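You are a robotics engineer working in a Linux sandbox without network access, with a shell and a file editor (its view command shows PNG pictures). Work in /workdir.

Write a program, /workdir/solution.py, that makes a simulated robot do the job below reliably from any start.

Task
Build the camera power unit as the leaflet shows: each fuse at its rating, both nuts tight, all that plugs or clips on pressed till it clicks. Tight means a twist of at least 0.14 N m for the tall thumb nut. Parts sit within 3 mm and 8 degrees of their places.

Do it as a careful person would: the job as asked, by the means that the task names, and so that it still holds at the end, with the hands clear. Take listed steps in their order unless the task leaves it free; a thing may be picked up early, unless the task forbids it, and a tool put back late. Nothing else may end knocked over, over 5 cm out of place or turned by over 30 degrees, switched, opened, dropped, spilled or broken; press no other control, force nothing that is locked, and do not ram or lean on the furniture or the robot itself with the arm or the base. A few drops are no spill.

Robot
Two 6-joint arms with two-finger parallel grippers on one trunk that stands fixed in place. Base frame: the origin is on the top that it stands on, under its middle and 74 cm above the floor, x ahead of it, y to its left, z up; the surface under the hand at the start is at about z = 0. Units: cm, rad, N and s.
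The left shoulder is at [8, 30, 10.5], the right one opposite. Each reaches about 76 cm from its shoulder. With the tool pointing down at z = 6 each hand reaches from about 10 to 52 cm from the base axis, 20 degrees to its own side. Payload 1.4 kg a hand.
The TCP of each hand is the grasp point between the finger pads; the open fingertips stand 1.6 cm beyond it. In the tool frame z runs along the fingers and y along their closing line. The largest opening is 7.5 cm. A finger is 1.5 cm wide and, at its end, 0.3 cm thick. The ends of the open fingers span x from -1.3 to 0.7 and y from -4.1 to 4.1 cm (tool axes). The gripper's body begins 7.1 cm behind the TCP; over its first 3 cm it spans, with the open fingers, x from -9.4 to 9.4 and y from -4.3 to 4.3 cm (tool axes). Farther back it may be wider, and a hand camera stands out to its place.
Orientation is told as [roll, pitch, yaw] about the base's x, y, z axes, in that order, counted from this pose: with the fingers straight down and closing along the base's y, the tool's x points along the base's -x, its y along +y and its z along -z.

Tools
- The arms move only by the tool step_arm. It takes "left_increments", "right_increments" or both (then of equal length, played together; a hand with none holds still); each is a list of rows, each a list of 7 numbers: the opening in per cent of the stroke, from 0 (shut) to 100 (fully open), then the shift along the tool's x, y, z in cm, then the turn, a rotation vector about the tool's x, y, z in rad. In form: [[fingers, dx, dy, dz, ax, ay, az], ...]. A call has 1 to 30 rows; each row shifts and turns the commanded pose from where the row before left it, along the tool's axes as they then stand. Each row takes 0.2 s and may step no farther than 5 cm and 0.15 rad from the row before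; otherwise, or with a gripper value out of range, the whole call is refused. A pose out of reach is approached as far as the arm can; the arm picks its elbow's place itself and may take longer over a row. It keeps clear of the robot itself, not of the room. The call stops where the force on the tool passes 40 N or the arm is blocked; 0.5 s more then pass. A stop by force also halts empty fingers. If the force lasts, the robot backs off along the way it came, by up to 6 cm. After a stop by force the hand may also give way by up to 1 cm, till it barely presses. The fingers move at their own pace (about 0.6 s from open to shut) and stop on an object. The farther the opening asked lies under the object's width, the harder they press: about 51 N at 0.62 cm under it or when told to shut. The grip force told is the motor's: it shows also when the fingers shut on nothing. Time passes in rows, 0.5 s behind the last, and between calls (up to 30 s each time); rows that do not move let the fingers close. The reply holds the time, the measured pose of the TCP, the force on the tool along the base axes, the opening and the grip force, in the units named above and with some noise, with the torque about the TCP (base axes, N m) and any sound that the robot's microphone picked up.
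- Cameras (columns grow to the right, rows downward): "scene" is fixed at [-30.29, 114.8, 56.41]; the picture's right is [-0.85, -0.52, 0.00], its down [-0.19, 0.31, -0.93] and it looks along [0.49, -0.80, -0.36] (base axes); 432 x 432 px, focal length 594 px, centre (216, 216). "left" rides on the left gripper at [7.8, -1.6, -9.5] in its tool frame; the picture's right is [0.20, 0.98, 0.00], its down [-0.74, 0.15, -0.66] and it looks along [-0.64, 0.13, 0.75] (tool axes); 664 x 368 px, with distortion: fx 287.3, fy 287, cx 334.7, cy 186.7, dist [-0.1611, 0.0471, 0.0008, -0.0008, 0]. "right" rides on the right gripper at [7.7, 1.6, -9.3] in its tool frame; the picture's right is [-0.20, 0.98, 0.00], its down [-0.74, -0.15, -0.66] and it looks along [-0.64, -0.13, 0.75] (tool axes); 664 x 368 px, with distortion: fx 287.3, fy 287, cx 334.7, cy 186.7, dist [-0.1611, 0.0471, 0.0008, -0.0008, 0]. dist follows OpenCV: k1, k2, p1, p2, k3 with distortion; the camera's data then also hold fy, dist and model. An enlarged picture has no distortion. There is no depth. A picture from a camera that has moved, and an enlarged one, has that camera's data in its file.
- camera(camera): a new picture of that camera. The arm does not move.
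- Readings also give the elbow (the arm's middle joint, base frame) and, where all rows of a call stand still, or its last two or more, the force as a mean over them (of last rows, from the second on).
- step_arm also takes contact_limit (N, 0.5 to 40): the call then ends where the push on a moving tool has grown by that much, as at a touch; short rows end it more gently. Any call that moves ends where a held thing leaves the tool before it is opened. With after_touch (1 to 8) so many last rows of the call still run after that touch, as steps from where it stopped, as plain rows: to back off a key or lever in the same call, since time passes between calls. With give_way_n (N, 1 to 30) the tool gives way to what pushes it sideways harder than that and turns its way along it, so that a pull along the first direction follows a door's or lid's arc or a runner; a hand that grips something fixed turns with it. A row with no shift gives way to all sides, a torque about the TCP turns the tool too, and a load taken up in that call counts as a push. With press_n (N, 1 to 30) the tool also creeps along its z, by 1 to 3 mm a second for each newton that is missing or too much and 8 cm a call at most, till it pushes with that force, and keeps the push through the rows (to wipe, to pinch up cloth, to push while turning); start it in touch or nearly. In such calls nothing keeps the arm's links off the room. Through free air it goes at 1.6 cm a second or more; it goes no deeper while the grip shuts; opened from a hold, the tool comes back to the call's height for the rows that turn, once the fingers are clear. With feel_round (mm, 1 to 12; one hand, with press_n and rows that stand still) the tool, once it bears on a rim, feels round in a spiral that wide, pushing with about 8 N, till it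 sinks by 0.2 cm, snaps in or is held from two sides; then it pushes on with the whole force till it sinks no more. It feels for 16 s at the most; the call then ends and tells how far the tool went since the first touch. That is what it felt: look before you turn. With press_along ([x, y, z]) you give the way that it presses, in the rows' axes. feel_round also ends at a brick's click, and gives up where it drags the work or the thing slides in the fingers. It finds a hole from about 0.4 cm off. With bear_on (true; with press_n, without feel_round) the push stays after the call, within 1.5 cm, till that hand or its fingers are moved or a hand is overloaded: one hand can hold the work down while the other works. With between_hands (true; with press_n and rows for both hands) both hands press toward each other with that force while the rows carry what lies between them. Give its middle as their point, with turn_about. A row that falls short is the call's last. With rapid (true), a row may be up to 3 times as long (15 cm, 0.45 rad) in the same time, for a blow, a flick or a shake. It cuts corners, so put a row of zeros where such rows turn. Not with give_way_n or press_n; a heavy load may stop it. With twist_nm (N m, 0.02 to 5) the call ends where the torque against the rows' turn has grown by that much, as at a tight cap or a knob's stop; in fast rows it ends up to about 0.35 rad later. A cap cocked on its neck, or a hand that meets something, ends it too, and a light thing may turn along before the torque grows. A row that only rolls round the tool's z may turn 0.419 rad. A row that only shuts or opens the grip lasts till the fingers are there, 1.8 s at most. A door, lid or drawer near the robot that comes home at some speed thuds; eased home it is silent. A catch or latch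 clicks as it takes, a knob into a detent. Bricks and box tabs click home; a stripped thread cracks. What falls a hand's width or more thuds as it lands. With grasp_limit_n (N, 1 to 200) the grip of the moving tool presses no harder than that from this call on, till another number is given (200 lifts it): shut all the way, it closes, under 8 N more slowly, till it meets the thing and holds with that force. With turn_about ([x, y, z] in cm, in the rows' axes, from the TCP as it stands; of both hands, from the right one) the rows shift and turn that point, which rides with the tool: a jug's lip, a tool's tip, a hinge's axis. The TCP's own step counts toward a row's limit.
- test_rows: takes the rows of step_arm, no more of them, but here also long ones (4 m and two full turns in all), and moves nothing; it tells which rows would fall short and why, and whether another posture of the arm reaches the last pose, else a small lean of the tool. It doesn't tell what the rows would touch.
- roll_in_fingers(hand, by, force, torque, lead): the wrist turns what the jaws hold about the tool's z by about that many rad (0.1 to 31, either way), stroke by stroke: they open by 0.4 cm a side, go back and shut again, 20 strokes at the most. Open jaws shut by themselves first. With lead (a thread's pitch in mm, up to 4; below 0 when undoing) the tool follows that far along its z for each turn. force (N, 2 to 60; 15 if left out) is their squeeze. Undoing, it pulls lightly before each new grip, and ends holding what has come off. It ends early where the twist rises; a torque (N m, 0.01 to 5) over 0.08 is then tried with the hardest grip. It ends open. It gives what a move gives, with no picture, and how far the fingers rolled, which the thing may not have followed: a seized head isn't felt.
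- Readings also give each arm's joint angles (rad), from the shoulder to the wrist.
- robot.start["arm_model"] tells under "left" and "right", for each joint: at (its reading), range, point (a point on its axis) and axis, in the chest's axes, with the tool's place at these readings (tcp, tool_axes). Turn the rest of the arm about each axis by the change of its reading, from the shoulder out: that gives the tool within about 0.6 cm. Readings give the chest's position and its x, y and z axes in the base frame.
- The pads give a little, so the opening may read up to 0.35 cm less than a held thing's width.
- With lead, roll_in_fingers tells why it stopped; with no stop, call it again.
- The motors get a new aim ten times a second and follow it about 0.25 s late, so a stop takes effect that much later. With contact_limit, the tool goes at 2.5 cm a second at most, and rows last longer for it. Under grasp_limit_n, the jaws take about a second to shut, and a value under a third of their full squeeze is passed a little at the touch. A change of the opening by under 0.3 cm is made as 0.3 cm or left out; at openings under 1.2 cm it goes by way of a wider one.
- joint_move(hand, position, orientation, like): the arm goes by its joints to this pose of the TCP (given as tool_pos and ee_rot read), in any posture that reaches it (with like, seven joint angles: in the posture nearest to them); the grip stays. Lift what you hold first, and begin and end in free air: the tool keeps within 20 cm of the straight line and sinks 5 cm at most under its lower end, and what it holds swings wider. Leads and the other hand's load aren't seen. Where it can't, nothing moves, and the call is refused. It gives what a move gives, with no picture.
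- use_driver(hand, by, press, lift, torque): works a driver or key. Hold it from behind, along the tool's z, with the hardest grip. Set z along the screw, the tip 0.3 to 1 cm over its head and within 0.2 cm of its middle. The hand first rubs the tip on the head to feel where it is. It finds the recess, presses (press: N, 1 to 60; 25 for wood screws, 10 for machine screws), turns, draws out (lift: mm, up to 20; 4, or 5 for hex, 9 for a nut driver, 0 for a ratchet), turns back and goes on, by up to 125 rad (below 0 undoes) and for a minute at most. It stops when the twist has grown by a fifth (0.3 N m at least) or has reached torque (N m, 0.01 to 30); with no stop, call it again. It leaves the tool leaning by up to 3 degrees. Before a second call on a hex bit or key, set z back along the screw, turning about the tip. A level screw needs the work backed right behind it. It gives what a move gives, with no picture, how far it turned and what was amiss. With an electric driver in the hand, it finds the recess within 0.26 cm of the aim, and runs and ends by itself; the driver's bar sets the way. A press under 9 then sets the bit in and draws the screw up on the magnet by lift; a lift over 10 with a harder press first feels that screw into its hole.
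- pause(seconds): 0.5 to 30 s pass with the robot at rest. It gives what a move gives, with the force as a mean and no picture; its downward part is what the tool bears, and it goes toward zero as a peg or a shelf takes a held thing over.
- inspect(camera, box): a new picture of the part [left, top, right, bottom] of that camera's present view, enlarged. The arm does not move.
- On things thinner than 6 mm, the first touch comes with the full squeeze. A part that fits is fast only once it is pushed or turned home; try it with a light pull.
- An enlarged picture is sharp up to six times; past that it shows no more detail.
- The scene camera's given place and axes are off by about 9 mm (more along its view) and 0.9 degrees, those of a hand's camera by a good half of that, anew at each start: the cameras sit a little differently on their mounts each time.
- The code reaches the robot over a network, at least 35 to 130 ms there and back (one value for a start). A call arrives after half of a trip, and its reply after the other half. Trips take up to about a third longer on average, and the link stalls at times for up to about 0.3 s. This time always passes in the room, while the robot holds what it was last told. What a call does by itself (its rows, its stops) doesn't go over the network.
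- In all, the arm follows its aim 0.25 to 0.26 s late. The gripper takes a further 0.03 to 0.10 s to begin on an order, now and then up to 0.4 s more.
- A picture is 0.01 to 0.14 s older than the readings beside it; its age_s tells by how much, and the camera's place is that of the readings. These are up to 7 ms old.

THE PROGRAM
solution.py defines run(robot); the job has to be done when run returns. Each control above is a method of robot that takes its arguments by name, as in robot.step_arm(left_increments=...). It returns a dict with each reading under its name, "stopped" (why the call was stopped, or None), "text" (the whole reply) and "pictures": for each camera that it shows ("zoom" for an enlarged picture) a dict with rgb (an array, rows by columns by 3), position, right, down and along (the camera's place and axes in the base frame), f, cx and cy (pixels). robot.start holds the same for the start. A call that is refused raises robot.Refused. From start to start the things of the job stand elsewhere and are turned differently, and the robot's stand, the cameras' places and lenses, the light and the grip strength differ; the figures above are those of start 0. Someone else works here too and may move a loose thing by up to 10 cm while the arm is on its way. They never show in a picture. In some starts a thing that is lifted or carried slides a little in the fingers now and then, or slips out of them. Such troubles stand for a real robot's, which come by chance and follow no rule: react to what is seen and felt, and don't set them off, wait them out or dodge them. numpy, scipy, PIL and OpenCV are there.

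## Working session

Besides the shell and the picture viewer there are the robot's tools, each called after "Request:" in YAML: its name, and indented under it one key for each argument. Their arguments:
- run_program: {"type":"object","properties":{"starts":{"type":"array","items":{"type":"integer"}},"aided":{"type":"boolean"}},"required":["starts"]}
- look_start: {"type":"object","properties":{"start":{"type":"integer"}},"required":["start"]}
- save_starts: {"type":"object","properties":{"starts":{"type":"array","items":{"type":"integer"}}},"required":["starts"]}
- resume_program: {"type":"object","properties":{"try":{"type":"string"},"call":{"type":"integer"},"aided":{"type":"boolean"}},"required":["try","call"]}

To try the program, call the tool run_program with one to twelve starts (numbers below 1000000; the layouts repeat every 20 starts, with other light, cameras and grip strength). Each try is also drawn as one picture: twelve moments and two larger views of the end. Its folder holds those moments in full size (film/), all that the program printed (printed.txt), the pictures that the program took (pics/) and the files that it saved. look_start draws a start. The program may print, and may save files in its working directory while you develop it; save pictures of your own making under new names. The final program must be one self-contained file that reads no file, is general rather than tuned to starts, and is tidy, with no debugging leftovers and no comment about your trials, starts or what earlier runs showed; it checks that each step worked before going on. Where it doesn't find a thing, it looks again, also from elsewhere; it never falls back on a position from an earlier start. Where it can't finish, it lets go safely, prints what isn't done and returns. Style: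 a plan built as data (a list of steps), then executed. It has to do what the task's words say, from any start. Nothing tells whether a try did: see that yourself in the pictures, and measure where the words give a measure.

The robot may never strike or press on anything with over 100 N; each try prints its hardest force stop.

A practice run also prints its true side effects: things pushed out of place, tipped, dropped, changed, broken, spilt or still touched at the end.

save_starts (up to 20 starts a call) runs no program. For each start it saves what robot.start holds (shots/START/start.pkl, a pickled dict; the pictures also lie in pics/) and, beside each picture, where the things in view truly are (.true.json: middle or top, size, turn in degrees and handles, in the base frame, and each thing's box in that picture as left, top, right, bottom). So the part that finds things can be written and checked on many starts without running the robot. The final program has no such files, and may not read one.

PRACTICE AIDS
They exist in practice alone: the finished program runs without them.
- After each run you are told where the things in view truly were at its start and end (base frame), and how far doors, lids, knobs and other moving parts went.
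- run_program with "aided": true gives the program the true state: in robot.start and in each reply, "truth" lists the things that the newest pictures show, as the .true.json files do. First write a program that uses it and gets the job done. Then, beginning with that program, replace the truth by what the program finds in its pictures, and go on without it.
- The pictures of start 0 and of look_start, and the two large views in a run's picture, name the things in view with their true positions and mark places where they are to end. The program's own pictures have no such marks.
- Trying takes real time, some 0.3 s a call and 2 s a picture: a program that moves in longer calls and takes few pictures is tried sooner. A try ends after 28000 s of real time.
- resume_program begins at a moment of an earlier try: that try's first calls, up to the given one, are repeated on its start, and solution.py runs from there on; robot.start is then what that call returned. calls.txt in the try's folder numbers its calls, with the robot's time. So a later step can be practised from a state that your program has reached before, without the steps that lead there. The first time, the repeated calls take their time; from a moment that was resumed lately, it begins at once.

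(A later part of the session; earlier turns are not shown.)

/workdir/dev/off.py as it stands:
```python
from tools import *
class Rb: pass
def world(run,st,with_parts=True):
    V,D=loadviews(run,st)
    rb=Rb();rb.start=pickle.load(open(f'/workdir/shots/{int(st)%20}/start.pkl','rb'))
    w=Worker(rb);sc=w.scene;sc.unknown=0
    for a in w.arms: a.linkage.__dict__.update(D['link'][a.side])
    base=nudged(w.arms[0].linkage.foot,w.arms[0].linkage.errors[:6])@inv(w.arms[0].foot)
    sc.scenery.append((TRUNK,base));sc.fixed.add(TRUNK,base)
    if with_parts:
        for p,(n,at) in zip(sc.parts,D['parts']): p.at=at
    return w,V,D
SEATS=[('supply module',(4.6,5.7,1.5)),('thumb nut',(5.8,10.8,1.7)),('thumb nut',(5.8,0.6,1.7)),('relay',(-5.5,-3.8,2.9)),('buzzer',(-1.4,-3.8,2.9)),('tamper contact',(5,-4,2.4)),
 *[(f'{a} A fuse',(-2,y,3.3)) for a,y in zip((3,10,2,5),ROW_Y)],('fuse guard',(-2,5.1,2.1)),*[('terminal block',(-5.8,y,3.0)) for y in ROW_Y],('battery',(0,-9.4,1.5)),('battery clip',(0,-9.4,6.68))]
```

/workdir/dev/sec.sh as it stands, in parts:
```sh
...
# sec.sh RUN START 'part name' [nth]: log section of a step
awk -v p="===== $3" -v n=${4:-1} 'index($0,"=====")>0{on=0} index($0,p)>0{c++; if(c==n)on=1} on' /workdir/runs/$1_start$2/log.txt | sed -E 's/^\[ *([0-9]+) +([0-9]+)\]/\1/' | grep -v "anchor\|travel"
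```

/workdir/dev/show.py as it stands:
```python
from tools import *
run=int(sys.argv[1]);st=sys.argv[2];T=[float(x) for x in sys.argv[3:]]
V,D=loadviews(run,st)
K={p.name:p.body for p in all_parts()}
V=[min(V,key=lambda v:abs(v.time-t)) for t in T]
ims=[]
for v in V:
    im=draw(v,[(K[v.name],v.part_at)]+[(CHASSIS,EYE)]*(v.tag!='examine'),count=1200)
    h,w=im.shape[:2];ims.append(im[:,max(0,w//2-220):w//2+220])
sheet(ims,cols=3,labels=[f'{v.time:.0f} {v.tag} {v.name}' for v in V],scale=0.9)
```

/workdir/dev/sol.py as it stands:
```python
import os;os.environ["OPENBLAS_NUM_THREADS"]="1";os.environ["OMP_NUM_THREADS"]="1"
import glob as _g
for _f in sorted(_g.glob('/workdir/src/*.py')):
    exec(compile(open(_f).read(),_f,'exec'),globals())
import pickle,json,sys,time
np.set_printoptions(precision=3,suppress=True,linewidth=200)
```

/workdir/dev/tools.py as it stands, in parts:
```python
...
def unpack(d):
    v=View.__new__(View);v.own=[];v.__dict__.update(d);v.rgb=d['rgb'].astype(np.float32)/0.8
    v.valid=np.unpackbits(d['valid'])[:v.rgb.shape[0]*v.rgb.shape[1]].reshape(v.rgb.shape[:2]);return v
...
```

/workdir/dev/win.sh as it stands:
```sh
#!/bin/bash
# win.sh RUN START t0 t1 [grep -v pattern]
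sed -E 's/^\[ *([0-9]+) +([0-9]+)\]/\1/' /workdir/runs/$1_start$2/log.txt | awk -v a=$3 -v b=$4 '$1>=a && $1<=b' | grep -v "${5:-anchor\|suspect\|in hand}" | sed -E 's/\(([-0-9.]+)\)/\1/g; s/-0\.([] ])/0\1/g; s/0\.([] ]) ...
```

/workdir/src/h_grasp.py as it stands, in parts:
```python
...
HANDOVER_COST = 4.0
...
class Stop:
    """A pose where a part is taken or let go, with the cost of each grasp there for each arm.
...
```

```bash
cd /workdir/dev; cat stock.py | head -30; grep -h "STOCK\|stock battery clip\|stock 2 A" ../runs/023*/log.txt | cut -c1-120; cat ../src/d_vision2.py
```

```text
"""True poses of the parts in the survey views of earlier runs (truth place + recognise) -> stock/S.pkl"""
from off import *
import os
exec(open('t_aid.py').read().split('class Spy')[0])
def kind_of(t): return NAMES.get(t['name'],CLIP if 'clip' in t['name'] else None)
import sol
sol.note=lambda *a:None
def views_of(w,D):
    out=[]
    for d in D['survey']:
        v=unpack(d);v.arm=w.arms[v.side=='right'];v.oddities=None
        v.own=[(hand(round(max(v.gap,0),1),False),v.hand)]+list(zip([hand(7.5),UPPER_LINK,FORE_LINK,WRIST_LINK],v.others))
        out.append(v)
    return out
if __name__=='__main__':
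  os.makedirs('stock',exist_ok=True)
  for run,st in [(17,s) for s in range(8)]+[(18,s) for s in range(8,16)]+[(19,16)]:
    w,V,D=world(run,st,False);sc=w.scene;sc.views=views_of(w,D);res=[]
    for p in sc.parts:
        P=[np.array(t['centre'])+D['off'] for t in D['truth'][::-1] if kind_of(t) is p.kind]
        P=[q for q in P if q[2]<8 and not any(o.at is not None and norm(o.middle-q)<0.9 for o in sc.parts)]
        if not P: print(st,p.name,'no truth');res.append((p.name,None,None,0));continue
        views=sc.best_views(sc.views,P[0],p.body.radius,3)
        if not views: print(st,p.name,'no view',P[0]);res.append((p.name,P[0],None,0));continue
        m,at=sc.recognise(p,views,P[0],0.4)[0];p.at=sc.settled(p,at,views[0].eye);res.append((p.name,P[0],p.at,m))
        if m<0.9 or len(views)<2: print(st,p.name,round(m,2),len(views),P[0])
    pickle.dump(res,open(f'stock/{st}.pkl','wb'));print(st,'done',len(sc.views),flush=True)
[ 88 334] stock battery clip 1.02 [ 16.67 -29.58 1.96]
[ 88 341] stock 2 A fuse 1.14 [-2.39 16.54 1.35]
[ 97 318] stock battery clip 1.12 [-26.3 23.83 2.68]
[ 97 326] stock 2 A fuse 1.32 [ 2.93 16.99 1.21]
[ 314 589] STOCK wrong battery clip [-27.18 37.68 3.39]
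[ 100 317] stock battery clip 1.12 [ 12.42 -27.59 2.12]
[ 100 344] stock 2 A fuse 0.96 [-0.55 18.48 1.93]
[ 93 349] stock battery clip 1.17 [ 10.99 -27.86 2.04]
[ 93 356] stock 2 A fuse 1.21 [15.06 29.55 2.06]
[ 201 478] STOCK wrong 10 A fuse [-0.65 35.52 0.55]
[ 201 478] STOCK wrong 2 A fuse [15.06 29.55 2.06]
[ 101 334] stock battery clip 0.85 [15.59 16.51 5.89]
[ 101 343] stock 2 A fuse 1.19 [ 10.98 -30.6 1.8 ]
[ 355 660] STOCK wrong buzzer [ 13.68 -29.49 2.3 ]
[ 355 660] STOCK wrong battery clip None
[ 355 660] STOCK wrong 2 A fuse [ 10.98 -30.6 1.8 ]
[ 106 343] stock battery clip 0.99 [ 15.66 -29.93 1.92]
[ 106 353] stock 2 A fuse 1.48 [ 0.41 15.86 1.2 ]
[ 87 305] stock battery clip 1.42 [ 10.67 -31.5 2.12]
[ 87 323] stock 2 A fuse 1.88 [-4.58 19.67 1.18]
[ 130 360] STOCK wrong 5 A fuse [ 6.84 39.6 0.5 ]
[ 98 325] stock battery clip 1.28 [ 11.16 -32.32 2.07]
[ 98 327] stock 2 A fuse 1.39 [ 3.2 20.18 1.12]
[ 145 368] STOCK wrong battery clip [ 11.16 -32.32 2.07]
# ======================================================================== recognising a part in pictures

SIGHTLINES = spiral(200)


def paint_likeness(seen, paint, shade=0.95):
    """How well a colour in the picture agrees with a paint in light, shade or gloss, from 0 to 1."""
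    a, b = seen.sum(-1, keepdims=True) + 30, paint.sum(-1, keepdims=True) + 30
    tint, true_tint = (seen + 10) / a - 1 / 3, (paint + 10) / b - 1 / 3
    depth = np.clip((tint * true_tint).sum(-1, keepdims=True) / ((true_tint ** 2).sum(-1, keepdims=True) + 1e-6), 0.8, 1.25)
    hue = (((tint - depth * true_tint) / (0.04 + 8 / a)) ** 2).sum(-1)
    light = np.log(a / b)[..., 0]
    return np.exp(-hue / 2 - np.maximum(np.maximum(light - 0.15, -light - shade), 0) ** 2 / (2 * 0.25 ** 2))


def grown(image, by):
    return cv2.dilate(np.float32(image), np.ones((2 * by + 1,) * 2))


def as_expected(seen, paint, normal):
    """How well a picture agrees with the painted faces that it should show, give or take a pixel."""
    return grown(paint_likeness(seen, paint, 0.95 - 0.6 * np.clip(normal[..., 2], 0, 1)), 1)


class Looks:
    """For each sightline: points spread over the faces of a body that show, and points on its edges that show."""

    FACES, EDGES = 60, 60

    def __init__(self, body):
        self.paints = np.unique([p.colour for p in body.pieces], axis=0)
        order = np.arange(6 * self.FACES * 4)
        disc = np.sqrt((order + 0.5) / len(order))[:, None] * np.c_[np.cos(GOLDEN * order), np.sin(GOLDEN * order)]
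        faces, paint, area, edges, along = [], [], [], [], []
        for line in SIGHTLINES:
            away = 14 + 2 * body.radius
            view = View({"rgb": np.zeros((600, 600, 1)), "f": 280 * away / body.radius / 1.1, "cx": 300, "cy": 300},
                        pose(turn_onto(Z, -line), body.middle + away * line), 1)
            rays = view.rays(300 + 280 * disc)
            reach, _, colour = body.cast(view.eye, rays)
            hit = np.flatnonzero(np.isfinite(reach))
            area.append(len(hit) / len(order) * math.pi * (1.1 * body.radius) ** 2)
            hit = hit[np.linspace(0, len(hit) - 1, self.FACES).astype(int)]
            faces.append(view.eye + rays[hit] * reach[hit, None])
            paint.append(np.abs(colour[hit, None] - self.paints).sum(2).argmin(1))
            shown = Edges(view, body, EYE, [], self.EDGES)
            some = np.linspace(0, len(shown.points) - 1, self.EDGES).astype(int)
            edges.append(shown.points[some])
            along.append(unit(np.diff(body.ends[shown.edge[some]], axis=1)[:, 0]))
        self.paint, self.area, self.along = np.array(paint), np.array(area), np.array(along, np.float32)
        self.points = np.float32(np.concatenate([faces, edges], 1) - body.middle)
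        self.area /= self.area.mean()


looks = functools.lru_cache(None)(Looks)


class Clues:
    """A small picture centred on a place, as maps of what speaks for each paint and for edges of each direction."""

    SIZE, BINS = 160, 12

    def __init__(self, view, body, place, reach, scene):
        self.looks, self.eye = looks(body), view.eye
        self.turn = view.at[:3, :3] @ turn_onto(Z, unit(apply(inv(view.at), place)))
        self.scale = self.SIZE / 2 / (1.1 * body.radius + reach)
        self.f = self.scale * norm(place - view.eye)
        grid = np.stack(np.meshgrid(*[np.arange(self.SIZE) - self.SIZE / 2] * 2), -1) / self.f
        rays = unit(np.dstack([grid, np.ones(grid.shape[:2])])) @ self.turn.T
        pixels = view.project(view.eye + rays)
        seen = view.colours(pixels, max(0.45 * view.f / self.f, 0.4))
        distance, normal, behind, which = (x.reshape(*seen.shape[:2], *x.shape[1:])
                                      for x in cast([*scene, *view.own], view.eye, rays.reshape(-1, 3)))
        hidden = (distance < norm(place - view.eye) - body.radius - reach) | ~view.holds(pixels.reshape(-1, 2)).reshape(which.shape)
        usual = as_expected(seen, behind, normal) * (which >= 0)
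        self.paints = np.float32([np.where(hidden, 0, 1.3 * paint_likeness(seen, p) * (1 - 0.77 * usual) - 0.3)
                                  for p in self.looks.paints])
        level = cv2.GaussianBlur(np.linalg.norm(seen, axis=2), (0, 0), 1) + 30
        dx, dy = (cv2.Sobel(seen, -1, *d) / (4 * level[..., None]) for d in ((1, 0), (0, 1)))
        a, b = (dx * dx - dy * dy).sum(2), 2 * (dx * dy).sum(2)
        strength, heading = np.hypot(a, b), np.arctan2(b, a)
        strength = strength / (strength + 0.09 ** 2) * (cv2.dilate(np.uint8(hidden), np.ones((5, 5))) == 0)
        self.edges = np.float32([strength * np.exp(4 * (np.cos(heading - 2 * math.pi * k / self.BINS) - 1))
                                 for k in range(self.BINS)])

    def soften(self, slack):
        """Make the maps forgive a pose that is off by about slack cm."""
        width = max(slack * self.scale, 0.7)
        disc = cv2.getStructuringElement(cv2.MORPH_ELLIPSE, (2 * int(width) + 1,) * 2)
        edges = [cv2.GaussianBlur(cv2.dilate(e, disc), (0, 0), 0.6 * width) for e in self.edges]
        usual = cv2.GaussianBlur(np.mean(edges, 0), (0, 0), 2 * width)
        self.maps = np.float32([*(e - 0.7 * usual for e in edges),
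                                *(cv2.GaussianBlur(p, (0, 0), 0.5 * width) for p in self.paints)]).ravel()

    def pixels(self, local):
        return local[..., :2] / local[..., 2:] * np.float32(self.f)

    def rate(self, turns, middles):
        """The merit of each turn of the body with each of the places given for its middle."""
        middles = np.float32((middles - self.eye) @ self.turn)
        turns, anchor = np.float32(self.turn.T @ turns), middles.mean(1, keepdims=True)
        line = ((-anchor @ turns)[:, 0] @ np.float32(SIGHTLINES.T)).argmax(1)
        back, faces = turns.transpose(0, 2, 1), self.looks.FACES
        local = self.looks.points[line] @ back + anchor
        along = self.looks.along[line] @ back
        along = along[..., :2] - local[:, faces:, :2] * (along[..., 2:] / local[:, faces:, 2:])
        bins = np.rint(np.arctan2(along[..., 0], -along[..., 1]) * (self.BINS / math.pi)).astype(int) % self.BINS
        spots = self.pixels(local) + self.SIZE / 2
        shifts = np.rint(self.pixels(middles) - self.pixels(anchor)).astype(np.int32) @ np.int32([1, self.SIZE])
        index = np.clip(np.rint(spots), 0, self.SIZE - 1).astype(np.int32) @ np.int32([1, self.SIZE])
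        index += np.c_[self.BINS + self.looks.paint[line], bins] * self.SIZE ** 2
        found = self.maps.take(index[:, None] + shifts[..., None], mode="clip")
        size = self.looks.area[line, None]
        return found[..., :faces].mean(2) * size + 1.6 * found[..., faces:].mean(2) * size ** 0.3


def improve(clues, body, at, along, about, rounds=3):
    """Try poses about at, closer and closer; gives the best merit and its pose."""
    turn, middle, cov = at[:3, :3], apply(at, body.middle), np.diag(np.r_[[along] * 3, [about] * 3] ** 2)
    for _ in range(rounds):
        steps = RANDOM.standard_normal((250, 6)) @ np.linalg.cholesky(cov).T
        steps[0] = 0
        turns = Rotation.from_rotvec(steps[:, 3:]).as_matrix() @ turn
        merit = np.mean([c.rate(turns, middle + steps[:, None, :3])[:, 0] for c in clues], 0)
        best = steps[np.argsort(-merit)[:16]]
        step, cov = best[:4].mean(0), 0.8 * np.cov(best.T) + 0.1 * cov
        turn, middle = rot(step[3:]) @ turn, middle + step[:3]
    return merit.max(), pose(turn, middle) @ shift(-body.middle)


def guesses(clues, body, turns, place, reach, relief, seeds=(), alike=EYE[None]):
    """The likeliest different poses of a body that lies within reach of a place, each with its merit."""
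    slack = 0.05 + 0.06 * body.radius
    line = np.arange(-int(reach / slack / 2), int(reach / slack / 2) + 1) * 2 * slack
    offsets = np.array([(x, y, 0) for x in line for y in line if math.hypot(x, y) <= reach + slack]) + place * (1, 1, 0)
    for c in clues:
        c.soften(slack)
    skin, found = body.outline(body.radius / 2.5) - body.middle, []
    for some in np.array_split(turns, len(turns) * len(offsets) // 20000 + 1):
        points = skin @ some.transpose(0, 2, 1)
        points = np.take_along_axis(points, np.argsort(points[..., 2:], 1)[:, :24], 1)
        middles = np.tile(offsets, (len(some), 1, 1))
        middles[..., 2] = (relief.height(points[:, None] + offsets[:, None]) - points[:, None, :, 2]).max(2)
        merit = np.mean([c.rate(some, middles) for c in clues], 0)
        found += [(m.max(), pose(turn, at[m.argmax()])) for m, turn, at in zip(merit, some, middles)]
    found = [(merit, at @ shift(-body.middle)) for merit, at in distinct(found, alike, 20)] + [(0, at) for at in seeds]
    for keep, share in ((8, 1.0), (8, 0.4)):
        for c in clues:
            c.soften(slack * share * 0.7)
        found = distinct([improve(clues, body, at, 1.3 * slack * share, 0.12 * share) for _, at in found], alike, keep)
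    return found


def distinct(found, alike, count):
    """The best of these (merit, pose) whose poses are clearly turned against each other."""
    chosen, turns = [], np.zeros((0, 9))
    for merit, at in sorted(found, key=lambda f: -f[0]):
        if len(chosen) < count and (turns @ at[:3, :3].ravel() < 2.75).all():
            chosen.append((merit, at))
            turns = np.vstack([turns, (at @ alike)[:, :3, :3].reshape(-1, 9)])
    return chosen
```

```bash
cd /workdir; sed -i "s/v.__dict__.update(d);v.rgb=d\['rgb'\].astype/v.__dict__.update(d);v.rgb=(d['rgb'] if d['rgb'].ndim==3 else cv2.imdecode(d['rgb'],1)).astype/" dev/tools.py
```

```text
(no output)
```

Request:
run_program:
  starts: [222,232,223,231]
  aided: true

```text
start 222: the program ran to its end; ended at 1489 s after 1327 calls; force stops 0; side effects: none; picture: runs/026_start222/film.png
truly, at the start (base frame, cm): supply module middle [38.6, 27.8, 2.3], turned 178.0 degrees; standby block battery middle [40.5, -17.0, 3.5], turned -90.0 degrees; purple blade fuse middle [27.3, 25.9, 1.2], turned 18.0 degrees; red blade fuse middle [31.0, 35.0, 1.9], turned -90.0 degrees; grey blade fuse middle [31.8, 19.1, 1.2], turned 39.0 degrees; terminal block middle [17.2, 8.6, 0.6], turned -158.0 degrees; orange blade fuse middle [31.0, 30.5, 1.9], turned -90.0 degrees; fuse guard middle [24.7, -27.2, 1.6], turned -80.0 degrees; plug-in relay middle [30.5, -15.5, 3.0], turned -90.0 degrees; round buzzer middle [33.7, -27.4, 1.9], turned 34.0 degrees; tamper contact middle [37.9, -21.7, 1.5], turned 0.0 degrees; tall thumb nut middle [43.8, 9.5, 1.8], turned -62.0 degrees; tall thumb nut middle [38.0, 20.0, 2.9], turned -90.0 degrees; battery clip middle [45.8, -28.7, 2.1], turned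 26.0 degrees; orange t-shirt middle [41.1, 51.9, 4.6], its own corners (two of the hem, then the upper outer ends) [[45.5, 61.8, 0.2], [43.5, 58.5, 0.1], [37.1, 61.5, 3.0], [38.6, 61.6, 0.4]], the middle of its top edge [38.9, 46.0, 7.8], 12% lying open; blue job board middle [34.0, 3.0, 1.1], turned -90.0 degrees
truly, at the end (base frame, cm): supply module middle [36.1, 8.6, 2.9], turned -90.0 degrees; standby block battery middle [31.4, -6.4, 4.1], turned -90.0 degrees; terminal block middle [25.7, 3.0, 3.4], turned -91.0 degrees; terminal block middle [25.7, 9.8, 3.4], turned -91.0 degrees; grey blade fuse middle [12.7, -1.9, 0.3], turned 39.0 degrees; terminal block middle [25.7, 6.4, 3.4], turned -90.0 degrees; terminal block middle [25.7, 13.2, 3.4], turned -91.0 degrees; fuse guard middle [29.5, 8.1, 3.6], turned 90.0 degrees; plug-in relay middle [26.0, -0.8, 4.3], turned -91.0 degrees; round buzzer middle [30.1, -0.8, 3.2], turned 21.0 degrees; tamper contact middle [36.5, -1.0, 2.9], turned -90.0 degrees; tall thumb nut middle [37.3, 3.6, 4.2], turned 166.0 degrees; tall thumb nut middle [37.3, 13.8, 4.2], turned -150.0 degrees; battery clip middle [31.5, -6.4, 4.9], turned 90.0 degrees; orange t-shirt middle [41.1, 51.9, 4.6], its own corners (two of the hem, then the upper outer ends) [[45.5, 61.8, 0.2], [43.5, 58.5, 0.1], [37.1, 61.5, 3.0], [38.6, 61.6, 0.4]], the middle of its top edge [38.9, 46.0, 7.8], 12% lying open
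[ 930 2264] FAILED 2 A fuse limit
[1489 3485] DONE thumb nut*1 3 A fuse*1 cpu 177

start 232: the program ran to its end; ended at 2255 s after 1721 calls; force stops 13, the hardest at 49 N; side effects: none; picture: runs/026_start232/film.png
truly, at the start (base frame, cm): supply module middle [43.6, 32.2, 2.2], turned -164.0 degrees; standby block battery middle [32.6, -16.8, 3.5], turned 174.0 degrees; purple blade fuse middle [20.2, 26.1, 2.1], turned -82.0 degrees; terminal block middle [23.4, 25.3, 1.5], turned 158.0 degrees; red blade fuse middle [23.0, 36.8, 1.2], turned -104.0 degrees; terminal block middle [10.5, 16.0, 0.6], turned 4.0 degrees; orange blade fuse middle [27.0, 32.7, 1.5], turned -7.0 degrees; fuse guard middle [21.1, -34.7, 1.5], turned 93.0 degrees; plug-in relay middle [21.2, -16.5, 2.0], turned -84.0 degrees; round buzzer middle [34.6, -32.4, 1.9], turned -170.0 degrees; tamper contact middle [27.9, -31.7, 1.5], turned -96.0 degrees; tall thumb nut middle [39.0, 20.0, 2.9], turned -90.0 degrees; tall thumb nut middle [33.0, 20.0, 2.9], turned -90.0 degrees; battery clip middle [38.8, -27.5, 2.1], turned 33.0 degrees; orange t-shirt middle [36.1, 51.9, 4.6], its own corners (two of the hem, then the upper outer ends) [[40.5, 61.8, 0.2], [38.5, 58.5, 0.1], [32.1, 61.5, 3.0], [33.6, 61.6, 0.4]], the middle of its top edge [33.9, 46.0, 7.8], 12% lying open; power unit leaflet middle [53.3, 3.0, 13.3], turned -90.0 degrees
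truly, at the end (base frame, cm): supply module middle [31.2, 8.7, 2.9], turned -90.0 degrees; standby block battery middle [26.6, -6.4, 4.1], turned -90.0 degrees; purple blade fuse middle [24.6, 13.3, 3.6], turned -90.0 degrees; terminal block middle [20.9, 9.8, 3.4], turned -90.0 degrees; red blade fuse middle [24.7, 9.8, 3.7], turned -90.0 degrees; terminal block middle [20.9, 6.4, 3.4], turned -90.0 degrees; grey blade fuse middle [24.7, 6.4, 3.6], turned 90.0 degrees; terminal block middle [20.9, 13.0, 3.7], turned 90.0 degrees; orange blade fuse middle [24.7, 3.0, 3.6], turned 90.0 degrees; terminal block middle [20.9, 3.0, 3.4], turned -91.0 degrees; fuse guard middle [34.9, 26.9, 2.4], turned 80.0 degrees; plug-in relay middle [21.2, -0.8, 4.3], turned -90.0 degrees; round buzzer middle [25.3, -0.8, 3.2], turned 174.0 degrees; tamper contact middle [31.7, -1.0, 2.9], turned -92.0 degrees; tall thumb nut middle [32.5, 3.6, 4.2], turned -103.0 degrees; tall thumb nut middle [32.4, 13.8, 4.2], turned -150.0 degrees
[1311 3240] FAILED fuse guard limit
[1689 4257] FAILED terminal block limit
[2255 5697] DONE stock:battery stock:2 A fuse buzzer*1 10 A fuse*5 5 A fuse*1 terminal block*1 terminal block*2 terminal block*1 cpu 231

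start 223: the program ran to its end; ended at 2200 s after 1531 calls; force stops 0; side effects: none; picture: runs/026_start223/film.png
truly, at the start (base frame, cm): supply module middle [53.4, 26.7, 2.2], turned -172.0 degrees; standby block battery middle [45.5, -22.0, 3.5], turned -90.0 degrees; purple blade fuse middle [26.3, 19.0, 1.2], turned -45.0 degrees; terminal block middle [13.3, 13.9, 0.6], turned 120.0 degrees; red blade fuse middle [37.4, 36.8, 0.3], turned -177.0 degrees; terminal block middle [18.5, 12.8, 0.6], turned 155.0 degrees; grey blade fuse middle [36.0, 16.5, 1.9], turned -90.0 degrees; terminal block middle [38.4, 22.0, 1.5], turned 101.0 degrees; orange blade fuse middle [27.7, 25.0, 1.2], turned -24.0 degrees; terminal block middle [48.5, 3.9, 1.5], turned 154.0 degrees; fuse guard middle [42.4, -37.8, 1.6], turned -161.0 degrees; plug-in relay middle [35.5, -20.5, 3.0], turned -90.0 degrees; round buzzer middle [42.2, -32.0, 1.9], turned -112.0 degrees; tamper contact middle [29.7, -44.0, 0.6], turned -25.0 degrees; tall thumb nut middle [49.0, 15.0, 2.9], turned -90.0 degrees; tall thumb nut middle [41.6, 15.9, 1.8], turned 28.0 degrees
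truly, at the end (base frame, cm): supply module middle [54.0, 27.0, 3.2], turned -178.0 degrees; standby block battery middle [36.4, -11.4, 4.1], turned -90.0 degrees; terminal block middle [30.7, -2.0, 3.4], turned -91.0 degrees; terminal block middle [30.7, 1.4, 3.4], turned -90.0 degrees; terminal block middle [30.7, 8.2, 3.4], turned -89.0 degrees; terminal block middle [31.9, 4.2, 3.2], turned 90.0 degrees; fuse guard middle [34.5, 3.1, 3.6], turned 90.0 degrees; plug-in relay middle [31.0, -5.7, 4.4], turned -89.0 degrees; round buzzer middle [35.1, -5.8, 3.2], turned -128.0 degrees; tamper contact middle [41.5, -6.0, 2.9], turned -90.0 degrees; tall thumb nut middle [42.3, -1.4, 4.2], turned -121.0 degrees; tall thumb nut middle [42.3, 8.8, 4.2], turned 114.0 degrees; battery clip middle [36.5, -11.4, 4.9], turned 91.0 degrees; orange t-shirt middle [46.1, 46.9, 4.5], its own corners (two of the hem, then the upper outer ends) [[50.5, 56.8, 0.2], [48.5, 53.5, 0.1], [42.1, 56.5, 3.0], [43.6, 56.6, 0.4]], the middle of its top edge [43.9, 41.0, 7.8], 12% lying open
[ 782 1140] FAILED supply module limit
[1930 3878] FAILED terminal block limit
[2200 4565] DONE stock:supply module 5 A fuse*2 cpu 256

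start 231: the program ran to its end; ended at 1534 s after 1171 calls; force stops 0; side effects: none; picture: runs/026_start231/film.png
truly, at the start (base frame, cm): supply module middle [36.2, 24.2, 2.3], turned 71.0 degrees; standby block battery middle [40.5, -22.0, 3.5], turned -90.0 degrees; terminal block middle [20.8, 23.2, 1.5], turned -114.0 degrees; terminal block middle [13.3, 8.2, 0.6], turned 59.0 degrees; terminal block middle [14.5, 16.4, 0.6], turned -39.0 degrees; terminal block middle [43.7, 8.6, 1.5], turned -174.0 degrees; fuse guard middle [23.3, -38.2, 1.6], turned 88.0 degrees; plug-in relay middle [26.9, -21.2, 2.0], turned -104.0 degrees; round buzzer middle [34.1, -41.2, 1.0], turned 15.0 degrees; tamper contact middle [35.5, -34.9, 1.5], turned -154.0 degrees; tall thumb nut middle [44.0, 15.0, 2.9], turned -90.0 degrees; tall thumb nut middle [38.0, 15.0, 2.9], turned -90.0 degrees; battery clip middle [47.2, -31.9, 1.9], turned 6.0 degrees; orange t-shirt middle [41.1, 46.9, 4.6], its own corners (two of the hem, then the upper outer ends) [[45.5, 56.8, 0.2], [43.5, 53.5, 0.1], [37.1, 56.5, 3.0], [38.6, 56.6, 0.4]], the middle of its top edge [38.9, 41.0, 7.8], 12% lying open; blue job board middle [34.0, -2.0, 1.1], turned -90.0 degrees; power unit chassis middle [31.5, -2.0, 2.1], turned -90.0 degrees
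truly, at the end (base frame, cm): supply module middle [36.0, 3.7, 2.9], turned -90.0 degrees; standby block battery middle [31.6, -11.4, 4.1], turned -90.0 degrees; terminal block middle [25.7, 8.2, 3.4], turned -90.0 degrees; terminal block middle [25.7, -2.0, 3.4], turned -90.0 degrees; terminal block middle [25.7, 4.8, 3.4], turned -90.0 degrees; fuse guard middle [29.5, 3.1, 3.6], turned -90.0 degrees; plug-in relay middle [25.9, -5.8, 4.4], turned -89.0 degrees; round buzzer middle [30.1, -5.8, 3.2], turned 31.0 degrees; tamper contact middle [36.5, -6.0, 2.9], turned -91.0 degrees; tall thumb nut middle [37.3, -1.4, 4.2], turned -122.0 degrees; tall thumb nut middle [37.3, 8.8, 4.2], turned -136.0 degrees; battery clip middle [31.5, -11.4, 4.9], turned 90.0 degrees; orange t-shirt middle [41.1, 46.9, 4.6], its own corners (two of the hem, then the upper outer ends) [[45.5, 56.8, 0.2], [43.5, 53.5, 0.1], [37.1, 56.5, 3.0], [38.6, 56.6, 0.4]], the middle of its top edge [38.9, 41.0, 7.8], 12% lying open
[1343 2667] FAILED terminal block the terminal block could not be brought to its place
[1534 3111] DONE 3 A fuse*1 cpu 231
```

```bash
cd /workdir/runs; grep -h ENV 026*/log.txt; for s in 222 232 223 231; do echo == $s; grep -h "PRINT\|OK \|FAILED" 026_start$s/log.txt | sed -E 's/^\[ *([0-9]+) +([0-9]+)\]/\1/' | cut -c1-90 | tr '\n' ';' | sed 's/PRINT //g; s/terminal block/T/g' | cut -c1-2200; echo; done; head -5 026_start231/calls.txt; cut -d' ' -f1-4 026_start231/calls.txt | grep -o "step_arm\|camera\|inspect" | sort | uniq -c
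```

```text
[ 0 0] ENV [('OPENBLAS_NUM_THREADS', '1'), ('OMP_NUM_THREADS', '1')] 2 1
[ 0 0] ENV [('OPENBLAS_NUM_THREADS', '1'), ('OMP_NUM_THREADS', '1')] 2 1
[ 0 0] ENV [('OPENBLAS_NUM_THREADS', '1'), ('OMP_NUM_THREADS', '1')] 2 1
[ 0 0] ENV [('OPENBLAS_NUM_THREADS', '1'), ('OMP_NUM_THREADS', '1')] 2 1
== 222
221 OK supply module 0 120;231 thumb nut: it does not lie where it was seen;257 OK thumb nut 1 68;285 OK thumb nut 0 63;324 OK relay 0 102;364 OK buzzer 0 91;430 OK tamper contact 0 147;524 3 A fuse: it does not go in;584 OK 3 A fuse 1 460;630 OK 10 A fuse 0 135;722 2 A fuse: it does not go in;830 2 A fuse: it does not go in;917 2 A fuse: it does not go in;930 FAILED 2 A fuse limit;1002 OK 5 A fuse 0 223;1086 OK fuse guard 0 172;1154 OK T 0 146;1222 OK T 0 148;1304 OK T 0 173;1384 OK T 0 156;1422 OK battery 0 67;1484 OK battery clip 0 129;

== 232
290 OK supply module 0 133;320 OK thumb nut 0 66;345 OK thumb nut 0 57;469 OK relay 0 399;502 buzzer: the grip missed it;539 OK buzzer 1 189;614 OK tamper contact 0 175;648 OK 3 A fuse 0 93;660 10 A fuse: the left arm was stopped on its way: None;670 10 A fuse: the left arm was stopped on its way: None;685 10 A fuse: the grip missed it;724 10 A fuse: the grip missed it;775 OK 10 A fuse 5 255;874 OK 2 A fuse 0 215;925 5 A fuse: the grip missed it;990 OK 5 A fuse 1 326;1129 fuse guard: it does not go in;1295 fuse guard: it does not go in;1311 FAILED fuse guard limit;1353 T: the left arm was stopped on its way: stopped in row 8 (left han;1362 T: the right arm was stopped on its way: stopped in row 7 (right h;1433 T: the grip missed it;1689 FAILED T limit;1732 T: the grip missed it;1818 OK T 1 323;1864 T: the grip missed it;1901 T: the grip missed it;1966 OK T 2 332;2016 T: the grip missed it;2103 OK T 1 325;2178 OK battery 0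 206;2250 OK battery clip 0 246;

== 223
171 supply module: the grip missed it;496 supply module: the supply module was not found;782 supply module: the supply module was not found;782 FAILED supply module limit;816 OK thumb nut 0 72;848 OK thumb nut 0 66;887 OK relay 0 98;918 OK buzzer 0 65;999 OK tamper contact 0 168;1055 OK 3 A fuse 0 139;1178 OK 10 A fuse 0 423;1210 OK 2 A fuse 0 83;1229 5 A fuse: the grip missed it;1323 OK 5 A fuse 2 281;1453 OK fuse guard 0 346;1524 OK T 0 149;1570 T: the other hand did not see it;1637 T: the other hand did not see it;1726 T: it slipped out of the fingers;1930 FAILED T limit;2004 OK T 0 186;2083 OK T 0 193;2119 OK battery 0 92;2192 OK battery clip 0 206;

== 231
190 OK supply module 0 69;219 OK thumb nut 0 63;244 OK thumb nut 0 55;286 OK relay 0 103;321 OK buzzer 0 68;381 OK tamper contact 0 140;466 OK 3 A fuse 1 214;529 OK 10 A fuse 0 168;598 OK 2 A fuse 0 178;669 OK 5 A fuse 0 191;739 OK fuse guard 0 150;807 OK T 0 139;885 OK T 0 167;942 T: it slipped out of the fingers;984 T: there is no room to grip it or to shove it;991 T: there is no room to grip it or to shove it;998 T: there is no room to grip it or to shove it;1028 T: there is no room to grip it or to shove it;1032 T: there is no room to grip it or to shove it;1034 T: there is no room to grip it or to shove it;1037 T: there is no room to grip it or to shove it;1040 T: there is no room to grip it or to shove it;1042 T: there is no room to grip it or to shove it;1044 T: there is no room to grip it or to shove it;1052 T: there is no room to grip it or to shove it;1055 T: there is no room to grip it or to shove it;1063 T: there is no room to grip it or to shove it;1076 T: there is no room to grip it or to shove it;1086 T: there is no room to grip it or to shove it;1089 T: there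 is no room to grip it or to shove it;1091 T: there is no room to grip it or to shove it;1099 T: there is no room to grip it or to shove it;1102 T: there is no room to grip it or to shove it;1111 T: there is no room to grip it or to shove it;1113 T: there is no room to grip it or to shove it;1122 T: there is no room to grip it or to shove it;1317 T: there is no room to grip it or to shove it;1321 T: there is no room to grip it or to shove it;1323 T: there is no room to grip it or to shove it;1331 T: there is no room to grip it or to shove it;1340 T: there is no room to grip it or to shove it;1343 T: there is no room to grip it or to shove it;1343 FAILED T the T could not be brought to its place;1415 OK T 0 154;1448 OK battery 0 70;1530 OK battery clip 0 213;

1 2.9 s step_arm
2 2.9 s camera
3 6.8 s step_arm
4 6.8 s camera
5 10.4 s step_arm
    203 camera
    228 inspect
    740 step_arm
```

```bash
cd /workdir; dev/win.sh 026 222 445 530 | head -90
```

```text
445 sight 3 A fuse .49 349 [ .1 -.05 -.33] [-.02 -.03 .01]
445 OFF sight [ .06 -.06 -.33] tilt 88
449 at part [-.05 -.07 .01 0 -.01 0] [.4, .0, 2.3]
450 gripped 1.78 1.92 51.7
460 sight 3 A fuse .4 418 [ .04 .1 -.13] [-.01 -.03 -.01]
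460 left at [-.16 -.04 -.07 -.01 .01 .03] seated False
460 plan 3 A fuse (4.01, [('r', True, .15, .99)])
472 sight 3 A fuse .67 298 [ .01 -.06 -.03] [-.01 0 0]
476 at part [-.09 .01 .07 0 0 0] [1.3, -.8, 1.5]
477 gripped 1.8 1.87 51.8
484 line up .31 427 [ .06 .03 -.01]
486 line up .33 416 [ .02 -.04 0]
488 lined up [-.07 .03 -.09 0 -.01 0]
489 bear .1 0 .0 -> [ .03 -.02 .7 0 -.01 0] [-.2, -1.5, 2.8]
489 stands at [ .1 .1 .81 0 0 0] miss .19 sight [-.14 -.13 .98] rest .5
491 line up .35 401 [ .1 -.02 .12]
493 line up .35 450 [-.04 .01 -.1]
494 lined up [-.07 0 -.01 0 0 0]
496 bear .1 0 .0 -> [-.02 .16 .6 0 -.01 0] [.5, -8.5, 2.6]
496 stands at [ .3 .18 .71 .01 -.01 0] miss .37 sight [-.21 -.13 .97] rest .5
498 line up .27 516 [ .07 -.01 .08]
499 line up .37 423 [-.05 .02 -.02]
501 lined up [-.15 .12 .23 .01 0 0]
502 bear .21 0 .0 -> [-.09 .11 .62 .02 0 0] [-.6, .5, .8]
502 stands at [-.02 .21 .73 .02 0 0] miss .23 sight [-.21 -.13 .97] rest .5
504 line up .39 410 [ .1 -.03 .03]
506 line up .35 414 [ .03 -.02 -.04]
508 lined up [ .07 .17 .19 0 0 0]
509 bear .17 0 .0 -> [ .08 .16 .62 .01 0 0] [.3, 6.1, 2.3]
509 stands at [ .25 .23 .66 .01 -.01 0] miss .35 sight [-.2 -.11 .97] rest .5
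511 line up .36 457 [-.01 -.01 .04]
512 line up .35 441 [ .02 -.01 0]
514 lined up [ .03 .19 .34 .01 0 0]
516 bear .32 0 .0 -> [ .07 .09 .56 .01 0 0] [.2, 1.5, 2.0]
516 stands at [ .25 .17 .67 .01 0 0] miss .31 sight [-.2 -.12 .97] rest .5
518 line up .34 484 [.05 0 .05]
519 line up .35 437 [-.05 0 -.01]
521 lined up [ .05 .06 .32 0 0 0]
522 bear .3 0 .0 -> [ .03 .14 .71 .01 0 0] [-.3, .1, .9]
523 bear .1 0 .0 -> [ .08 .15 .59 .01 -.01 0] [-.3, -.1, 1.5]
523 stands at [ .26 .23 .69 .02 -.01 0] miss .36 sight [-.2 -.13 .97] rest .5
524 PRINT 3 A fuse: it does not go in
```

```bash
cd /workdir/dev; rm -f ../v/*.png; python3 show.py 26 222 486 489.5 496.5 502.5 509.5 523.5
```

```text
(no output)
```

View /workdir/v/a.png

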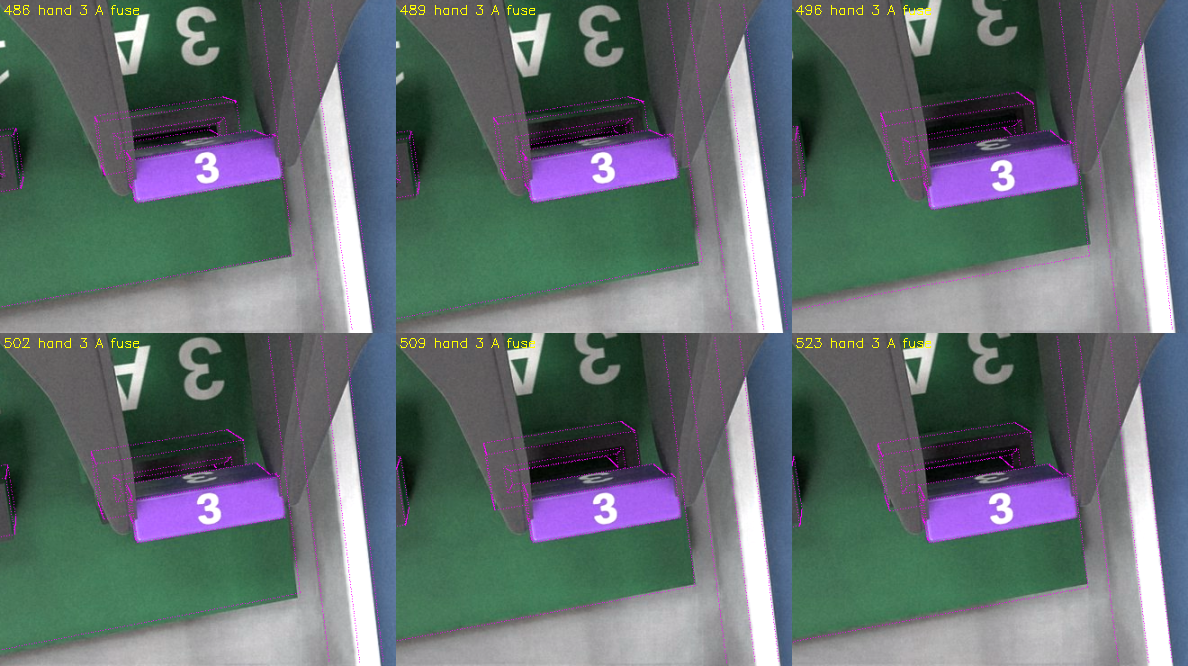

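```bash
cd /workdir; dev/win.sh 026 222 690 930 "anchor\|suspect\|in hand\|line up\|bear" | cut -c1-100 | head -48; echo; dev/win.sh 026 232 0 60 xxx | head -24
```

```text
694 lined up [-.01 .07 .42 .01 0 0]
695 stands at [ .17 .2 .73 .01 0 0] miss .29 sight [-.22 -.12 .97] rest .5
700 lined up [ .01 .01 .1 0 0 0]
702 stands at [.05 .19 .62 0 0 0] miss .2 sight [-.3 -.1 .95] rest .5
707 lined up [.07 .01 .11 0 0 0]
708 stands at [.19 .15 .63 0 0 0] miss .24 sight [-.3 -.11 .95] rest .5
714 lined up [-.05 -.05 .27 0 0 0]
720 stands at [-.09 .48 1.03 .01 -.01 0] miss .54 sight [-.37 -.13 .92] rest .5
722 PRINT 2 A fuse: it does not go in
735 sight 2 A fuse .53 459 [ .26 -.21 .12] [-.01 0 .01]
735 left at [-.03 .1 .31 0 -.01 0] seated False
745 examine 2 A fuse [1.13, .69, .69] [1.36, .82, .8] .54 .0
745 plan 2 A fuse (6.26, [('r', False, .8, .8), ('r', True, .15, .99)])
758 sight 2 A fuse .44 512 [-.1 -.01 -.01] [-.03 -.02 0]
762 at part [-.03 .02 .22 0 0 -.01] [1.9, 6.3, .3]
763 gripped 1.8 1.87 52.4
772 sight 2 A fuse .44 512 [ .07 -.08 .02] [-.04 0 .03]
772 left at [ .02 -.13 .01 .02 .03 .01] seated False
772 plan 2 A fuse (4.08, [('r', True, .15, .99)])
778 sight 2 A fuse .54 270 [ .01 .04 -.02] [-.01 0 0]
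782 at part [ .06 .03 .06 0 0 0] [-.5, -2.6, 4.9]
783 gripped 1.8 1.87 51.5
794 lined up [-.05 -.01 .08 0 0 0]
795 stands at [-.34 -.2 .73 -.01 .02 0] miss .42 sight [-.15 -.1 .98] rest .5
801 lined up [-.01 -.06 .31 -.01 0 0]
802 stands at [-.19 -.06 .67 -.01 0 0] miss .21 sight [-.14 -.09 .99] rest .5
808 lined up [-.06 .07 .18 0 0 0]
809 stands at [-.22 -.21 .68 -.02 .01 0] miss .32 sight [-.14 -.1 .99] rest .5
814 lined up [-.12 -.06 .17 0 0 0]
815 stands at [-.26 -.21 .67 -.01 0 0] miss .34 sight [-.14 -.09 .99] rest .5
821 lined up [-.04 -.01 .24 -.01 0 0]
822 stands at [-.31 -.21 .68 -.01 .01 0] miss .39 sight [-.14 -.1 .98] rest .5
828 lined up [ .09 .06 .15 -.01 0 0]
829 stands at [-.12 -.19 .63 -.01 .01 0] miss .23 sight [-.14 -.1 .98] rest .5
830 PRINT 2 A fuse: it does not go in
843 sight 2 A fuse .58 292 [.15 .02 .03] [-.04 .02 0]
843 left at [-.07 -.14 -.09 0 .04 0] seated False
853 examine 2 A fuse [1.22, .93, .71] [1.44, .91, .89] .54 .0
853 OFF examine [ .05 -.13 -.3] tilt 88
853 plan 2 A fuse (4.34, [('r', True, .15, .99)])
865 sight 2 A fuse .52 301 [ 0 -.07 -.03] [-.02 0 -.01]
869 at part [-.01 .02 .08 0 0 0] [-1.1, -3.1, 2.1]
870 gripped 1.8 1.87 51.9
881 lined up [-.02 0 .1 0 .01 0]
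882 stands at [-.25 -.09 .71 0 .01 0] miss .28 sight [-.14 -.1 .98] rest .5
887 lined up [ .07 -.1 .22 -.01 0 0]
888 stands at [-.04 -.29 .66 -.01 0 0] miss .3 sight [-.13 -.11 .98] rest .5
894 lined up [0 -.05 .13 0 0 0]

0 ENV [('OPENBLAS_NUM_THREADS', '1'), ('OMP_NUM_THREADS', '1')] 2 1
3 chassis left [-3.97 2.25 0] .46 [ .49 -.72 -.95 .05 .03 .06]
7 chassis right [-4.04 .17 0] .5 [ .19 -.11 .13 -.01 -.04 .02]
12 anchor left .48 1026 [ .5 -.2 -.09 -.01 .01 .01]
15 anchor left .41 915 [ .09 .04 .16 0 0 0]
18 anchor left .51 850 [-.02 -.01 .15 0 0 -.01]
18 fingers left .48 [-.26 -.07 .29 0 .02 .01]
28 anchor right .51 920 [-.04 .39 -.04 -.01 0 -.01]
30 anchor right .49 1169 [-.08 -.07 -.07 .01 -.01 0]
33 anchor right .47 912 [ .16 -.04 .08 -.01 0 0]
33 fingers right .45 [-.26 .08 -.14 0 .02 0]
35 anchor right .5 1188 [ .05 -.1 -.03 0 0 0]
39 anchor right .54 1119 [ .16 -.03 -.2 .01 0 0]
43 anchor right .46 1502 [-.02 .1 .06 0 0 0]
51 anchor right .46 897 [-.05 .02 .06 0 0 0]
54 anchor right .48 913 [ .05 .07 -.08 .01 0 0]
59 anchor right .52 848 [ .04 .02 .05 0 0 0]
```

```bash
cd /workdir; dev/win.sh 026 232 485 505 "suspect"; dev/win.sh 026 232 648 726 "suspect"
```

```text
488 said right stopped in row 21 (right hand): the force on the tool passed its limit at 42 N (the readings are from after th
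493 said right stopped in row 21 (right hand): the force on the tool passed its limit at 40 N (the readings are from after th
498 said right stopped in row 20 (right hand): the force on the tool passed its limit at 41 N (the readings are from after th
498 at part [ 2.56 2.89 -4.99 -.15 .07 .02] [-.4, .0, 2.9]
500 gripped .0 2.1 38.5
502 PRINT buzzer: the grip missed it
504 anchor right .48 1107 [ .01 -.09 -.1 0 0 0]
504 examine buzzer [1.82, 1.54, 1.39] [1.87, 1.42, 1.18] .46 .0
504 plan buzzer (2.08, [('r', True, .72, .72)])
648 sight 3 A fuse .46 397 [ .11 .08 -.1] [ .03 .03 0]
648 left at [0 -.02 -.01 -.02 -.03 0] seated True
648 OK 3 A fuse 0 93
648 ===== 10 A fuse call 468
652 anchor left .54 758 [-.05 .01 .03 0 0 0]
652 examine 10 A fuse [1.99, 1.6, 1.6] [1.98, 1.39, 1.17] .59 .0
652 OFF examine [ .06 .2 -.34] tilt 88
652 plan 10 A fuse (3.96, [('l', True, .15, .99)])
660 said left left hand out of reach, approached as far as the arm can: row 24 (row 24: the arm would meet the robot's body; 
660 PRINT 10 A fuse: the left arm was stopped on its way: None
662 said left left hand out of reach, approached as far as the arm can: row 1 (row 1: the arm would meet the robot's body; sh
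665 anchor left .53 531 [.07 .03 .02 0 0 0]
665 examine 10 A fuse [2.02, 1.38, 1.32] [1.91, .93] .98 .0
665 plan 10 A fuse (3.96, [('l', True, .15, .99)])
670 said left left hand out of reach, approached as far as the arm can: row 10 (row 10: the arm would meet the robot's body; 
670 PRINT 10 A fuse: the left arm was stopped on its way: None
672 anchor left .53 536 [ .07 .01 -.01 0 0 0]
672 examine 10 A fuse [1.53, .82, .81] [1.56, .77, .48] .79 .0
672 plan 10 A fuse (4.15, [('l', True, .27, .96)])
677 anchor left .62 525 [ .02 -.02 .03 0 0 0]
677 sight 10 A fuse .62 355 [-.05 -.05 0] [.02 .04 .02]
681 said left left hand out of reach, approached as far as the arm can: row 1 (row 1: the arm would meet the robot's body; sh
682 said left left hand out of reach, approached as far as the arm can: row 1 (row 1: the arm would meet the robot's body; sh
682 at part [-.71 .03 -1.01 0 0 -.01] [-.7, 1.9, 1.6]
683 gripped .0 1.87 38.8
685 PRINT 10 A fuse: the grip missed it
686 said left left hand out of reach, approached as far as the arm can: row 1 (row 1: the arm would meet the robot's body; sh
687 said left left hand out of reach, approached as far as the arm can: row 1 (row 1: the arm would meet the robot's body; sh
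687 said left left hand out of reach, approached as far as the arm can: row 1 (row 1: the arm would meet the robot's body; sh
690 anchor left .58 487 [ .05 .1 0 0 0 0]
690 examine 10 A fuse [1.47, .82, .74] [1.51, .71, .61] .79 .0
690 shove 10 A fuse [-3.55 33.86 1.2] .37 [1.81 4.98 0] left
695 anchor left .54 643 [ .05 -.07 -.03 0 0 0]
695 sight 10 A fuse .74 362 [ .08 -.05 -.01] [.01 .03 .01]
704 shoved [ .15 -.31 -.06 0 .01 0] [-.5, -.9, -.1]
707 anchor left .56 668 [ .04 -.01 .03 0 0 0]
707 examine 10 A fuse [1.18, .97, .92] [.93, .83, .72, -.62] .09 .0
711 anchor left .52 645 [.09 .04 .01 0 0 0]
711 examine 10 A fuse [1.33, 1.21, 1.18] [1.15, .72, .7, .7] .43 .0
711 plan 10 A fuse (4.59, [('l', True, .94, -.12)])
716 anchor left .57 677 [ .09 .04 .06 0 0 .01]
716 sight 10 A fuse .41 327 [-.26 .06 -.42] [-.02 -.04 -.06]
721 at part [-.09 -.02 .03 0 0 0] [.3, .6, 1.6]
722 gripped .0 1.87 39.2
724 PRINT 10 A fuse: the grip missed it
725 anchor left .52 793 [ .05 -.02 0 0 0 0]
725 examine 10 A fuse [1.8, 1.6, 1.48] [1.73, 1.48, 1.21] .25 .0
725 OFF examine [-.17 .07 -.31] tilt 88
725 plan 10 A fuse (4.1, [('l', True, .27, .96)])
```

```bash
cd /workdir; W=330 dev/win.sh 026 232 465 489 "suspect"; grep -h "said" runs/026_start232/log.txt | sed -n '4,40p' | cut -c1-150 | awk 'NR%2==0'
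```

```text
466 said right heard: snap
466 pushed 22 0 [-.14 -.04 -.06] [ .01 .01 0] [-.9, -1.5, 19.7]
469 sight relay .35 850 [.09 .01 .02] [ 0 .01 0]
469 left at [ .03 0 .01 .01 .01 -.01] seated True
469 OK relay 0 399
469 ===== buzzer call 321
474 anchor right .54 811 [ .01 -.03 0 0 0 0]
474 examine buzzer [1.67, 1.41, 1.23] [1.75, 1.31, 1.09] .44 .0
474 plan buzzer (2.08, [('r', True, .72, .72)])
481 anchor right .46 518 [ .12 -.09 .03 .01 .01 .01]
481 sight buzzer .56 271 [ .26 -.05 -.31] [0 -.01 .01]
484 said right stopped in row 3 (right hand): the force on the tool passed its limit at 42 N (the readings are from after the stop); the commanded pose is now the measured one
488 said right stopped in row 21 (right hand): the force on the tool passed its limit at 42 N (the readings are from after the stop); the commanded pose is now the measured one
[ 484 1042] said right stopped in row 3 (right hand): the force on the tool passed its limit at 42 N (the readings are from after the stop); the comma
[ 493 1075] said right stopped in row 21 (right hand): the force on the tool passed its limit at 40 N (the readings are from after the stop); the comm
[ 535 1183] said right heard: snap
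[ 644 1454] said left heard: snap
[ 662 1483] said left left hand out of reach, approached as far as the arm can: row 1 (row 1: the arm would meet the robot's body; short by 1.3 cm and
[ 681 1511] said left left hand out of reach, approached as far as the arm can: row 1 (row 1: the arm would meet the robot's body; short by 0.4 cm and
[ 686 1517] said left left hand out of reach, approached as far as the arm can: row 1 (row 1: the arm would meet the robot's body; short by 1.2 cm and
[ 687 1519] said left left hand out of reach, approached as far as the arm can: row 1 (row 1: the arm would meet the robot's body; short by 0.6 cm and
[ 870 1919] said left heard: snap
[1349 3311] said left heard: thud
[1355 3320] said left stopped in row 5 (left hand): the force on the tool passed its limit at 49 N (the readings are from after the stop) (hand on the
[1358 3324] said left stopped in row 5 (left hand): the force on the tool passed its limit at 44 N (the readings are from after the stop) (hand on the
[1362 3329] said right stopped in row 7 (right hand): the force on the tool passed its limit at 41 N (the readings are from after the stop) (hand on t
[1898 4736] said left left hand out of reach, approached as far as the arm can: row 1 (row 1: the arm would meet the robot's body; short by 0.3 cm and
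[2099 5224] said left heard: snap
```

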